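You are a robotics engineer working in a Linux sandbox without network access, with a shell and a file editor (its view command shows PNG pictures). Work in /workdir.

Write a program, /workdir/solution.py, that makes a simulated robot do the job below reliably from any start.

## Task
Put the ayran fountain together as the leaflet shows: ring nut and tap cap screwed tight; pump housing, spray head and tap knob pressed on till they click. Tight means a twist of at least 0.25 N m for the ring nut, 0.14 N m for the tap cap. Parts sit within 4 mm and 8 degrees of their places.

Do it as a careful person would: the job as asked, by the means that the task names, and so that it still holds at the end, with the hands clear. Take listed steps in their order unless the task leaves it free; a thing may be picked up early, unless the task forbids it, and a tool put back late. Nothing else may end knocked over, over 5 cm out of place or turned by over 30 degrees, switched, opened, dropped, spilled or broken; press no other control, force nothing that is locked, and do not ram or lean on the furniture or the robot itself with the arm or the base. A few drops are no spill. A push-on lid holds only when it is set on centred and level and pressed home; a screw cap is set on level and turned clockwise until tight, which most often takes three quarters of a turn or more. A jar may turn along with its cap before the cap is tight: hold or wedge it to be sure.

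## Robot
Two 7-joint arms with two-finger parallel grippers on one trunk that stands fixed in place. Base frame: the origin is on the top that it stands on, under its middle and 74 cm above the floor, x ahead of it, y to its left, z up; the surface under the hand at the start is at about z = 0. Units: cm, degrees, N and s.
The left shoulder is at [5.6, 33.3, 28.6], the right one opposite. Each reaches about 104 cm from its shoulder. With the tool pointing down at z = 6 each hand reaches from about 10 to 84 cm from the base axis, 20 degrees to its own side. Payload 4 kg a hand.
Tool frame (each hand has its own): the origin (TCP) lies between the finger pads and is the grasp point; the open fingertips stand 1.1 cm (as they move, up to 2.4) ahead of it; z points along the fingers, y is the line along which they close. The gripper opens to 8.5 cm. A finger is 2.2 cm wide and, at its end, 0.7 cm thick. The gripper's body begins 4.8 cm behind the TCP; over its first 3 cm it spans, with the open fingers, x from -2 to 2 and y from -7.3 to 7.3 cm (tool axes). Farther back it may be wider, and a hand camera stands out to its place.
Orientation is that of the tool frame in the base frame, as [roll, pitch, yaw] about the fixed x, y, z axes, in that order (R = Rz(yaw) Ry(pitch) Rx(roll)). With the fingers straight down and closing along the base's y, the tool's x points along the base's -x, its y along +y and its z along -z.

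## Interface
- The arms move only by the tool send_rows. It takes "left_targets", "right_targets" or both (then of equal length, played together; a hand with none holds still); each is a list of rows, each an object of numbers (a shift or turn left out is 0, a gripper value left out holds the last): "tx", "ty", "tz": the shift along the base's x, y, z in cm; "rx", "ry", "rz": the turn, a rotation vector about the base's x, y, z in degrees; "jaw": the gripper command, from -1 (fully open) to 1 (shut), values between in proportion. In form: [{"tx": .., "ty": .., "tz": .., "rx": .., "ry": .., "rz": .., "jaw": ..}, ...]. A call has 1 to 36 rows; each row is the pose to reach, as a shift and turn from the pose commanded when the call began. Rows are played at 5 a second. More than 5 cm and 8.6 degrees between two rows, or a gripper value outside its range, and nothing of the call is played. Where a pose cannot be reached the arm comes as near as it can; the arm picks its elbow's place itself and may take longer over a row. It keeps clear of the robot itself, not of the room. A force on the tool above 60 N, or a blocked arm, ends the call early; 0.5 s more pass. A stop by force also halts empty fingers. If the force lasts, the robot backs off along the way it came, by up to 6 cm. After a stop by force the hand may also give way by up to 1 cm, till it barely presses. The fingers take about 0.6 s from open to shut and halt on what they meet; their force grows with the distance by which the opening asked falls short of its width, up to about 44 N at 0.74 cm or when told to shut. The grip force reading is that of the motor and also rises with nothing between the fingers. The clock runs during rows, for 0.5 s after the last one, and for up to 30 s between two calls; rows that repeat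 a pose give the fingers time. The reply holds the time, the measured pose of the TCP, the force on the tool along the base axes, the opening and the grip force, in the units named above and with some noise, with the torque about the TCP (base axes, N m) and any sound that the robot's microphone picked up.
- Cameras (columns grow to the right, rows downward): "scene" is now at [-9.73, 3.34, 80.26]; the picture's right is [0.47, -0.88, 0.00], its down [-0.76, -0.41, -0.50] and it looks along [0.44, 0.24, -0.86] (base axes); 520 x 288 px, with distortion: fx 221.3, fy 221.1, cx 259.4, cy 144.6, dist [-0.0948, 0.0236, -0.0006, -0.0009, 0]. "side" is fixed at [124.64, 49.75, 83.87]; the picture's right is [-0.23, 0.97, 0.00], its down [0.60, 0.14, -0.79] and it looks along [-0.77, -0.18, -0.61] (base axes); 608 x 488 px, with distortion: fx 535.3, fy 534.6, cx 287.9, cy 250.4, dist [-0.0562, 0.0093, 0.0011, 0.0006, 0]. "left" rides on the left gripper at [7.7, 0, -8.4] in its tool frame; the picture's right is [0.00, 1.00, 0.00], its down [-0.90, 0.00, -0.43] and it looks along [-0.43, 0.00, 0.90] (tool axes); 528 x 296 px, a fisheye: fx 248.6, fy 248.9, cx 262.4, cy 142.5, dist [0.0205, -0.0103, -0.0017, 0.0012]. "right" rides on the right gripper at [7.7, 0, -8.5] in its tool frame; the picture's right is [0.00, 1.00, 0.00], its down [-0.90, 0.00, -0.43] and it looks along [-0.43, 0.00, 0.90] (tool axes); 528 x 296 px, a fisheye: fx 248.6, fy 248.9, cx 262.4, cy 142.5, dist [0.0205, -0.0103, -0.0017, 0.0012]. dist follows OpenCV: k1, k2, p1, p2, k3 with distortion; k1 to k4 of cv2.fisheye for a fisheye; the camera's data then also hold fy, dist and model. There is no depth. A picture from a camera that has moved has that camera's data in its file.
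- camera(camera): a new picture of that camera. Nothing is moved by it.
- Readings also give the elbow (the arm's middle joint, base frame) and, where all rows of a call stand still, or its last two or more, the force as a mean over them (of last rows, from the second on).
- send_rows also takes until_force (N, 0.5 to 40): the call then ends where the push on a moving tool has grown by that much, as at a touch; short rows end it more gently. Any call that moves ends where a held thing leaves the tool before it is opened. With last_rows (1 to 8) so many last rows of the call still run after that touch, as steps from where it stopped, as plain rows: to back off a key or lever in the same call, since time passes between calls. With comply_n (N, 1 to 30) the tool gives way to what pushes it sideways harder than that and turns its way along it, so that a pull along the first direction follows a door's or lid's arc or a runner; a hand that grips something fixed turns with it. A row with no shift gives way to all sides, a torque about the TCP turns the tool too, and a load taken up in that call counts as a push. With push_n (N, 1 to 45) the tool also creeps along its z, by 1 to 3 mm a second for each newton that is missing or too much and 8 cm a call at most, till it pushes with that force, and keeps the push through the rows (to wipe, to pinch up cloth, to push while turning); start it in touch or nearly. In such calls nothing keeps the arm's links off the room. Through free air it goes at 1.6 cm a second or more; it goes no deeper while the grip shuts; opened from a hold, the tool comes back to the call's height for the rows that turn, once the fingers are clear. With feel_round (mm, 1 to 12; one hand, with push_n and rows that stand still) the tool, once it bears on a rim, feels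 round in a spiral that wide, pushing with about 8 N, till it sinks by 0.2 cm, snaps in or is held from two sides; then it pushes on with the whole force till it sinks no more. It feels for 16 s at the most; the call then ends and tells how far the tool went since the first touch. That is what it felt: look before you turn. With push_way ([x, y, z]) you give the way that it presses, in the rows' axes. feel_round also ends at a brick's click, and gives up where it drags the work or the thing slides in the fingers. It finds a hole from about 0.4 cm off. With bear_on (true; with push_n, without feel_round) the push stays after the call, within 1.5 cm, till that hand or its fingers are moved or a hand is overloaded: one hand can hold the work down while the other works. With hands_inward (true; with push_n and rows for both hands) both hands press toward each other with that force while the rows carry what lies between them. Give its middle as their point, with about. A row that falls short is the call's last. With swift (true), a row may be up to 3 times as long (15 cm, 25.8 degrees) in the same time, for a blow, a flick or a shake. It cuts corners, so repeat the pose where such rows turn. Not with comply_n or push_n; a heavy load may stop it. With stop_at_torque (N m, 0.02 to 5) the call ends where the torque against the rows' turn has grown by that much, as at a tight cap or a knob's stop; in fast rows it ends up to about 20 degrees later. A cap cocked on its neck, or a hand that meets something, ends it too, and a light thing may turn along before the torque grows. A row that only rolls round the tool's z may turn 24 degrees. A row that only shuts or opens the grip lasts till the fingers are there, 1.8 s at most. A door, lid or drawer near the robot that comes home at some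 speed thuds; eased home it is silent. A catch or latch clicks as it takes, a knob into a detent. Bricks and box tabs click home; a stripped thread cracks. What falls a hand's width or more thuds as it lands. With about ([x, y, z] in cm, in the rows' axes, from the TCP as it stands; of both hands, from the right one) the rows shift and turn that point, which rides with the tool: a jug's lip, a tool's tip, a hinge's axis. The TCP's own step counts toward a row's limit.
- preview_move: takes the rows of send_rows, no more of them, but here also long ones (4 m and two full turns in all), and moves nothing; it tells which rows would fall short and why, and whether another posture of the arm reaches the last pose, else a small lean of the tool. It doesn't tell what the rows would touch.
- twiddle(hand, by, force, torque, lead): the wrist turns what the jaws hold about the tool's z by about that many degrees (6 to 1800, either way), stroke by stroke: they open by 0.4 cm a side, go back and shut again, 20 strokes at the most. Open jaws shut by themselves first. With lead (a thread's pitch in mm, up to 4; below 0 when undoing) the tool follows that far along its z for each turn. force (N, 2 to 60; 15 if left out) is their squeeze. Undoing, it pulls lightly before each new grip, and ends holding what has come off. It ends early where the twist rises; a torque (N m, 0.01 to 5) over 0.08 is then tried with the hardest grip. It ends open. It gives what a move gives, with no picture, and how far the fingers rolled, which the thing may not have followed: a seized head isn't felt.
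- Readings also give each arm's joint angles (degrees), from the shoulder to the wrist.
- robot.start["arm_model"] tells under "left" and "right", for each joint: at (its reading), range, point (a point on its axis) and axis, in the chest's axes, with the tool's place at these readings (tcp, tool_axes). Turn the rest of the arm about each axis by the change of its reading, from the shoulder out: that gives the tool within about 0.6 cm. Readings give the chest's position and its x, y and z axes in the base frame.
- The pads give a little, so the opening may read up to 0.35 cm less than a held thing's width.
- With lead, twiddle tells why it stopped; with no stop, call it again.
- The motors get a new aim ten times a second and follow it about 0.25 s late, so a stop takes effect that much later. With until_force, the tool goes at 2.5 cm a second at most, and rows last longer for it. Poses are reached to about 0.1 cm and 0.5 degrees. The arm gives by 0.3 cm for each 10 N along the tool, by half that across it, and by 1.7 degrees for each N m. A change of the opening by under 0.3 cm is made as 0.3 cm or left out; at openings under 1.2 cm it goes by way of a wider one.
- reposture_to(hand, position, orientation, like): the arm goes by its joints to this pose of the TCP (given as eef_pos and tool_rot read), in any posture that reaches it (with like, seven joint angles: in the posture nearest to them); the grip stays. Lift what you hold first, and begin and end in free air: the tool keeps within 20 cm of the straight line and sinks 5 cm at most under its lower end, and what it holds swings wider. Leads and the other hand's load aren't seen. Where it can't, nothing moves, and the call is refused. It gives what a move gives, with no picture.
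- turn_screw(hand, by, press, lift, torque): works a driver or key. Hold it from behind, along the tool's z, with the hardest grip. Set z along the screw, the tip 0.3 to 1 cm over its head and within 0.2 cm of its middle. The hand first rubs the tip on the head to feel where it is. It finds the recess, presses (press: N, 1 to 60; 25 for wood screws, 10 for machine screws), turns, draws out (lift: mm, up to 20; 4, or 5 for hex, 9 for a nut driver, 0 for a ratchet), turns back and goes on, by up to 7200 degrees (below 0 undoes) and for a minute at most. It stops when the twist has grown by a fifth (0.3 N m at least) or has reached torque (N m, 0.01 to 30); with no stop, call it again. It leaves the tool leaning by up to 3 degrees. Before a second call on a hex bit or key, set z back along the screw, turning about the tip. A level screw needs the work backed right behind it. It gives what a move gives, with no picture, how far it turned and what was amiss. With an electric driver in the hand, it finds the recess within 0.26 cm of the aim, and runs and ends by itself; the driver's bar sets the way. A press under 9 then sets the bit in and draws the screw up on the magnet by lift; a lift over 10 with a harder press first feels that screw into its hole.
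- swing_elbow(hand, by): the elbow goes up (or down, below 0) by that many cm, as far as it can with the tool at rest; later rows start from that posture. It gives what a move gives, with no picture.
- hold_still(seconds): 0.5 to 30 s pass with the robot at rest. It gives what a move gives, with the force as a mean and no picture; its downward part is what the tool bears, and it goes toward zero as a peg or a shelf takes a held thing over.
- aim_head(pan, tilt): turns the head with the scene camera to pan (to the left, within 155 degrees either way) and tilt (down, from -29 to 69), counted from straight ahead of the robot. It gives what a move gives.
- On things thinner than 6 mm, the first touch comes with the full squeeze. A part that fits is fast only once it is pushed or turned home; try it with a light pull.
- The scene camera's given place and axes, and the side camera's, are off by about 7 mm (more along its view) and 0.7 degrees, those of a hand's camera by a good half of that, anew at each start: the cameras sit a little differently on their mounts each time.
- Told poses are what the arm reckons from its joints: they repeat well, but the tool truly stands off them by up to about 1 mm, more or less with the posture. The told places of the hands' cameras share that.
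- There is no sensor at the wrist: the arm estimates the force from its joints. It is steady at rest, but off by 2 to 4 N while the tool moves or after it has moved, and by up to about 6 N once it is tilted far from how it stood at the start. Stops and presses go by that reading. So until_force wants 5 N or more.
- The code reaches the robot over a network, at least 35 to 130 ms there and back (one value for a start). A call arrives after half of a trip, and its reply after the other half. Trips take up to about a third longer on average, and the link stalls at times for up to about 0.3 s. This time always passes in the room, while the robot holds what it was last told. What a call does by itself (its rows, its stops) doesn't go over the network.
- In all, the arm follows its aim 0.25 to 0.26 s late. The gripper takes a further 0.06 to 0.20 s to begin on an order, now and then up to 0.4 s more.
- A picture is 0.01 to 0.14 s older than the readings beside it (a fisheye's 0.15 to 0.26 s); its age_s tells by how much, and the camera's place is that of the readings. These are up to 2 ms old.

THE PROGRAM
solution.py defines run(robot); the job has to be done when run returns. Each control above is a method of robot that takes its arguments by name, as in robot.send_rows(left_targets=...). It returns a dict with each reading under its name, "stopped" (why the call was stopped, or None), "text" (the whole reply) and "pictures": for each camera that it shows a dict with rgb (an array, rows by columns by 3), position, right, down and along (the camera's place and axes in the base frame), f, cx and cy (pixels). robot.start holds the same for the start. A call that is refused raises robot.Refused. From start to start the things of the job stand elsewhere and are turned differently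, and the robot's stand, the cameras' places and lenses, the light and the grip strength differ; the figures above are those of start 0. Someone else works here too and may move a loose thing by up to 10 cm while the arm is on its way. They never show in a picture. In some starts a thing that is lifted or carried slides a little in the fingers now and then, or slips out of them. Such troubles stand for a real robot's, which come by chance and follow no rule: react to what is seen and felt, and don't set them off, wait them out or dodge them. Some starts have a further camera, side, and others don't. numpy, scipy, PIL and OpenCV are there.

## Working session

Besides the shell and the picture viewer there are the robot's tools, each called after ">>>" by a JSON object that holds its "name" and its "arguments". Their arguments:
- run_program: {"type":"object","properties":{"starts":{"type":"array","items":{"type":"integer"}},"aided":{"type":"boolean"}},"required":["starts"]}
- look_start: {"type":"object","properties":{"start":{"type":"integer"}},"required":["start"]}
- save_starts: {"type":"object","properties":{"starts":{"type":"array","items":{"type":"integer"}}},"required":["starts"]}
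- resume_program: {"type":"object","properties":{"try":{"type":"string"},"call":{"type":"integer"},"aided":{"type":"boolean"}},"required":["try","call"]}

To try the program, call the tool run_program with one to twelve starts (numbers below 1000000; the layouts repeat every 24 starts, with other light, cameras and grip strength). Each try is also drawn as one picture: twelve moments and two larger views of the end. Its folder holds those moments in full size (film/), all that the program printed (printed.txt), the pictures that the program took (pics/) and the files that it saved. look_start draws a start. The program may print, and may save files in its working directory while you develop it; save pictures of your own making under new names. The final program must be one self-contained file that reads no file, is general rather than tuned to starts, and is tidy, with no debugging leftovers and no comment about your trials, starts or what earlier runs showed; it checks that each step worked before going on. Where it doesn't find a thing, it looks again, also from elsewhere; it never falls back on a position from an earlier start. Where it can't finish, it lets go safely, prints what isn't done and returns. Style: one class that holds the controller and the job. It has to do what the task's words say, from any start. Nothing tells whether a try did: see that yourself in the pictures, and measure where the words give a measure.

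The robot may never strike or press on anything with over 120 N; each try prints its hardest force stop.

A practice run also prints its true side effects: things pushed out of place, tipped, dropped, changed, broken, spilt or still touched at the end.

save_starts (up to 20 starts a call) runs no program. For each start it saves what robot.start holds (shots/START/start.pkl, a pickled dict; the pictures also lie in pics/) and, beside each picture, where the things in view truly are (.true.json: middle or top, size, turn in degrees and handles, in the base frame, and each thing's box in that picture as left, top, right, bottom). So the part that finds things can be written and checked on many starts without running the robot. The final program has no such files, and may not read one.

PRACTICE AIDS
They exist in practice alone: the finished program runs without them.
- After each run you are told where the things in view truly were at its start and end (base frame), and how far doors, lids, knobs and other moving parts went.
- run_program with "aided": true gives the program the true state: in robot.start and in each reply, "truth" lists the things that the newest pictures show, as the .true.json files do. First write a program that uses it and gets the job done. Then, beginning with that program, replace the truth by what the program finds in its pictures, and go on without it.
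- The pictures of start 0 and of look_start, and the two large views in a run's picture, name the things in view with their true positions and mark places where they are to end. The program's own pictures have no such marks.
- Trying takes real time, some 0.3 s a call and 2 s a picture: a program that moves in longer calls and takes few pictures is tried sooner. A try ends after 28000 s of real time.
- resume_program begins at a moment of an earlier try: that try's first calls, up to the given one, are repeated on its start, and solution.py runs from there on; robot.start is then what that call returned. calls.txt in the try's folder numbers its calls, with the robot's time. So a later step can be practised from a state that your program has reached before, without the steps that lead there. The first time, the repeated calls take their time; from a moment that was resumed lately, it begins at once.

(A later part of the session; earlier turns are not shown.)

>>> {"name": "run_program", "arguments": {"starts": [395,396,397,398], "aided": false}}

```text
start 395: the program ran to its end; ended at 1052 s after 411 calls; force stops 0; side effects: none; picture: runs/070_start395/film.png
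truly, at the start (base frame, cm): ayran fountain middle [28.1, 26.7, 9.4], turned 96.0 degrees; drip tray middle [49.4, 44.8, 1.1], turned 74.0 degrees; drip grid middle [52.0, 56.3, 1.0], turned 86.0 degrees; basin gasket middle [36.0, 44.3, 0.4], turned 117.0 degrees; copper basin middle [25.2, -2.9, 3.0], turned 76.0 degrees; impeller middle [36.2, 53.3, 0.9], turned 118.0 degrees; riser tube middle [24.5, 47.2, 5.8], turned 95.0 degrees; froth dish middle [29.5, 62.2, 1.7], turned 86.0 degrees; tap piston middle [24.0, 52.8, 4.6], turned 95.0 degrees; ring nut middle [44.2, 55.5, 0.8], turned 81.0 degrees; pump housing middle [38.7, 71.7, 2.6], turned 90.0 degrees; spray head middle [26.5, 73.1, 1.4], turned 112.0 degrees; tap cap middle [46.4, 68.4, 0.8], turned 92.0 degrees; tap knob middle [38.8, 79.9, 1.2], turned 63.0 degrees; leaflet middle [7.3, 64.5, 13.3], turned 96.0 degrees; drying block middle [24.2, 50.0, 1.4], turned 95.0 degrees
truly, at the end (base frame, cm): ayran fountain middle [28.1, 26.7, 9.4], turned 96.0 degrees; drip tray middle [38.4, 27.9, 2.3], turned 96.0 degrees; drip grid middle [38.4, 28.0, 3.6], turned 96.0 degrees; basin gasket middle [23.6, 26.2, 13.9], turned 104.0 degrees; copper basin middle [26.3, 26.5, 17.3], turned 96.0 degrees; impeller middle [23.7, 26.3, 17.8], turned 66.0 degrees; riser tube middle [23.7, 26.2, 24.6], turned 66.0 degrees; froth dish middle [23.7, 26.3, 25.1], turned 18.0 degrees; tap piston middle [38.4, 27.7, 19.0], turned 35.0 degrees; ring nut middle [23.7, 26.3, 15.5], turned 15.0 degrees; pump housing middle [23.7, 26.3, 18.9], turned 20.0 degrees; spray head middle [23.7, 26.3, 30.1], turned 27.0 degrees; tap cap middle [38.4, 27.7, 19.7], turned 71.0 degrees; tap knob middle [38.4, 27.7, 23.1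], turned -8.0 degrees; drying block middle [24.2, 50.0, 1.4], turned 95.0 degrees
The fountain is put together.

start 396: the program ran to its end; ended at 1075 s after 407 calls; force stops 0; side effects: none; picture: runs/070_start396/film.png
truly, at the start (base frame, cm): ayran fountain middle [30.7, 29.7, 9.4], turned 92.0 degrees; drip tray middle [49.9, 42.9, 1.1], turned 83.0 degrees; drip grid middle [48.0, 58.9, 1.0], turned 96.0 degrees; basin gasket middle [39.0, 44.5, 0.4], turned 90.0 degrees; copper basin middle [34.9, -3.1, 3.0], turned 61.0 degrees; impeller middle [40.1, 62.9, 0.9], turned 109.0 degrees; riser tube middle [26.5, 45.7, 5.8], turned 79.0 degrees; froth dish middle [25.9, 63.7, 1.7], turned 90.0 degrees; tap piston middle [27.5, 51.2, 4.6], turned 79.0 degrees; ring nut middle [37.1, 53.0, 0.8], turned 106.0 degrees; pump housing middle [38.4, 73.4, 2.6], turned 75.0 degrees; spray head middle [26.8, 73.1, 1.4], turned 92.0 degrees; tap cap middle [47.4, 69.7, 0.8], turned 78.0 degrees; tap knob middle [47.1, 75.8, 1.2], turned 71.0 degrees; drying block middle [27.0, 48.5, 1.4], turned 79.0 degrees
truly, at the end (base frame, cm): ayran fountain middle [30.7, 29.7, 9.4], turned 92.0 degrees; drip tray middle [41.0, 30.1, 2.3], turned 92.0 degrees; drip grid middle [41.1, 30.2, 3.6], turned 92.0 degrees; basin gasket middle [26.3, 29.5, 13.9], turned 112.0 degrees; copper basin middle [29.0, 29.5, 17.3], turned 92.0 degrees; impeller middle [26.2, 29.4, 17.8], turned 52.0 degrees; riser tube middle [26.2, 29.4, 24.6], turned 62.0 degrees; froth dish middle [26.2, 29.4, 25.1], turned 33.0 degrees; tap piston middle [41.1, 29.9, 19.0], turned 47.0 degrees; ring nut middle [26.2, 29.5, 15.5], turned 44.0 degrees; pump housing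 middle [26.2, 29.5, 18.9], turned 14.0 degrees; spray head middle [26.2, 29.4, 30.0], turned 32.0 degrees; tap cap middle [41.1, 30.0, 19.7], turned 3.0 degrees; tap knob middle [41.1, 29.9, 23.1], turned 31.0 degrees; drying block middle [27.0, 48.5, 1.4], turned 79.0 degrees
The fountain is put together.

start 397: the program ran to its end; ended at 1291 s after 511 calls; force stops 0; side effects: none; picture: runs/070_start397/film.png
truly, at the start (base frame, cm): ayran fountain middle [29.3, 26.2, 9.4], turned 76.0 degrees; drip tray middle [49.5, 45.4, 1.1], turned 84.0 degrees; drip grid middle [49.1, 58.2, 1.0], turned 91.0 degrees; basin gasket middle [39.0, 44.5, 0.4], turned 90.0 degrees; copper basin middle [39.9, -4.8, 3.0], turned 93.0 degrees; impeller middle [40.5, 60.2, 0.9], turned 112.0 degrees; riser tube middle [28.2, 46.3, 5.8], turned 121.0 degrees; froth dish middle [28.4, 62.6, 1.7], turned 78.0 degrees; tap piston middle [25.3, 51.1, 4.6], turned 121.0 degrees; ring nut middle [40.4, 52.3, 0.8], turned 87.0 degrees; pump housing middle [35.6, 73.2, 2.6], turned 114.0 degrees; spray head middle [24.9, 74.9, 1.4], turned 72.0 degrees; tap cap middle [47.9, 69.8, 0.8], turned 73.0 degrees; tap knob middle [48.4, 76.6, 1.2], turned 114.0 degrees; leaflet middle [7.4, 67.3, 13.3], turned 94.0 degrees; drying block middle [26.7, 48.7, 1.4], turned 121.0 degrees
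truly, at the end (base frame, cm): ayran fountain middle [29.3, 26.1, 9.4], turned 76.0 degrees; drip tray middle [39.3, 23.6, 2.3], turned 76.0 degrees; drip grid middle [39.5, 23.6, 3.6], turned 77.0 degrees; basin gasket middle [25.0, 27.2, 13.9], turned 78.0 degrees; copper basin middle [27.6, 26.6, 17.3], turned 76.0 degrees; impeller middle [25.0, 27.2, 17.8], turned 54.0 degrees; riser tube middle [24.9, 27.2, 24.6], turned 65.0 degrees; froth dish middle [25.0, 27.2, 25.1], turned -3.0 degrees; tap piston middle [39.4, 23.7, 19.0], turned 62.0 degrees; ring nut middle [24.9, 27.2, 15.5], turned 11.0 degrees; pump housing middle [24.9, 27.2, 18.9], turned 44.0 degrees; spray head middle [24.9, 27.2, 30.0], turned 19.0 degrees; tap cap middle [39.4, 23.7, 19.7], turned 29.0 degrees; tap knob middle [39.4, 23.7, 23.1], turned 57.0 degrees; drying block middle [26.7, 48.7, 1.4], turned 121.0 degrees
basin: it would not go on
dish: it slipped out of the fingers
The fountain is put together.

start 398: the program ran to its end; ended at 1151 s after 463 calls; force stops 0; side effects: none; picture: runs/070_start398/film.png
truly, at the start (base frame, cm): ayran fountain middle [31.4, 26.8, 9.4], turned 91.0 degrees; drip tray middle [48.5, 44.2, 1.1], turned 82.0 degrees; drip grid middle [50.8, 57.9, 1.0], turned 78.0 degrees; basin gasket middle [36.9, 43.1, 0.4], turned 93.0 degrees; copper basin middle [27.5, 0.1, 3.0], turned 83.0 degrees; impeller middle [37.9, 63.5, 0.9], turned 116.0 degrees; riser tube middle [26.5, 44.5, 5.8], turned 91.0 degrees; froth dish middle [28.6, 59.9, 1.7], turned 99.0 degrees; tap piston middle [26.4, 50.1, 4.6], turned 91.0 degrees; ring nut middle [39.4, 52.8, 0.8], turned 114.0 degrees; pump housing middle [39.1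, 74.4, 2.6], turned 116.0 degrees; spray head middle [26.7, 72.2, 1.4], turned 84.0 degrees; tap cap middle [50.0, 66.4, 0.8], turned 102.0 degrees; tap knob middle [38.5, 81.1, 1.2], turned 71.0 degrees; drying block middle [26.5, 47.3, 1.4], turned 91.0 degrees
truly, at the end (base frame, cm): ayran fountain middle [38.7, 26.5, 9.4], turned 92.0 degrees; drip tray middle [49.1, 26.7, 2.3], turned 92.0 degrees; drip grid middle [49.2, 26.6, 3.6], turned 92.0 degrees; basin gasket middle [34.3, 26.3, 13.9], turned 124.0 degrees; copper basin middle [37.0, 26.4, 17.3], turned 92.0 degrees; impeller middle [34.3, 26.3, 17.8], turned 59.0 degrees; riser tube middle [34.3, 26.3, 24.6], turned 77.0 degrees; froth dish middle [34.3, 26.3, 25.1], turned 32.0 degrees; tap piston middle [49.1, 26.7, 19.0], turned 32.0 degrees; ring nut middle [34.2, 26.3, 15.5], turned 55.0 degrees; pump housing middle [34.2, 26.3, 18.9], turned 50.0 degrees; spray head middle [34.3, 26.3, 30.0], turned 14.0 degrees; tap cap middle [49.1, 26.7, 19.7], turned 88.0 degrees; tap knob middle [49.1, 26.7, 23.1], turned 6.0 degrees
the fountain is not where it seemed to be
The fountain is put together.
```

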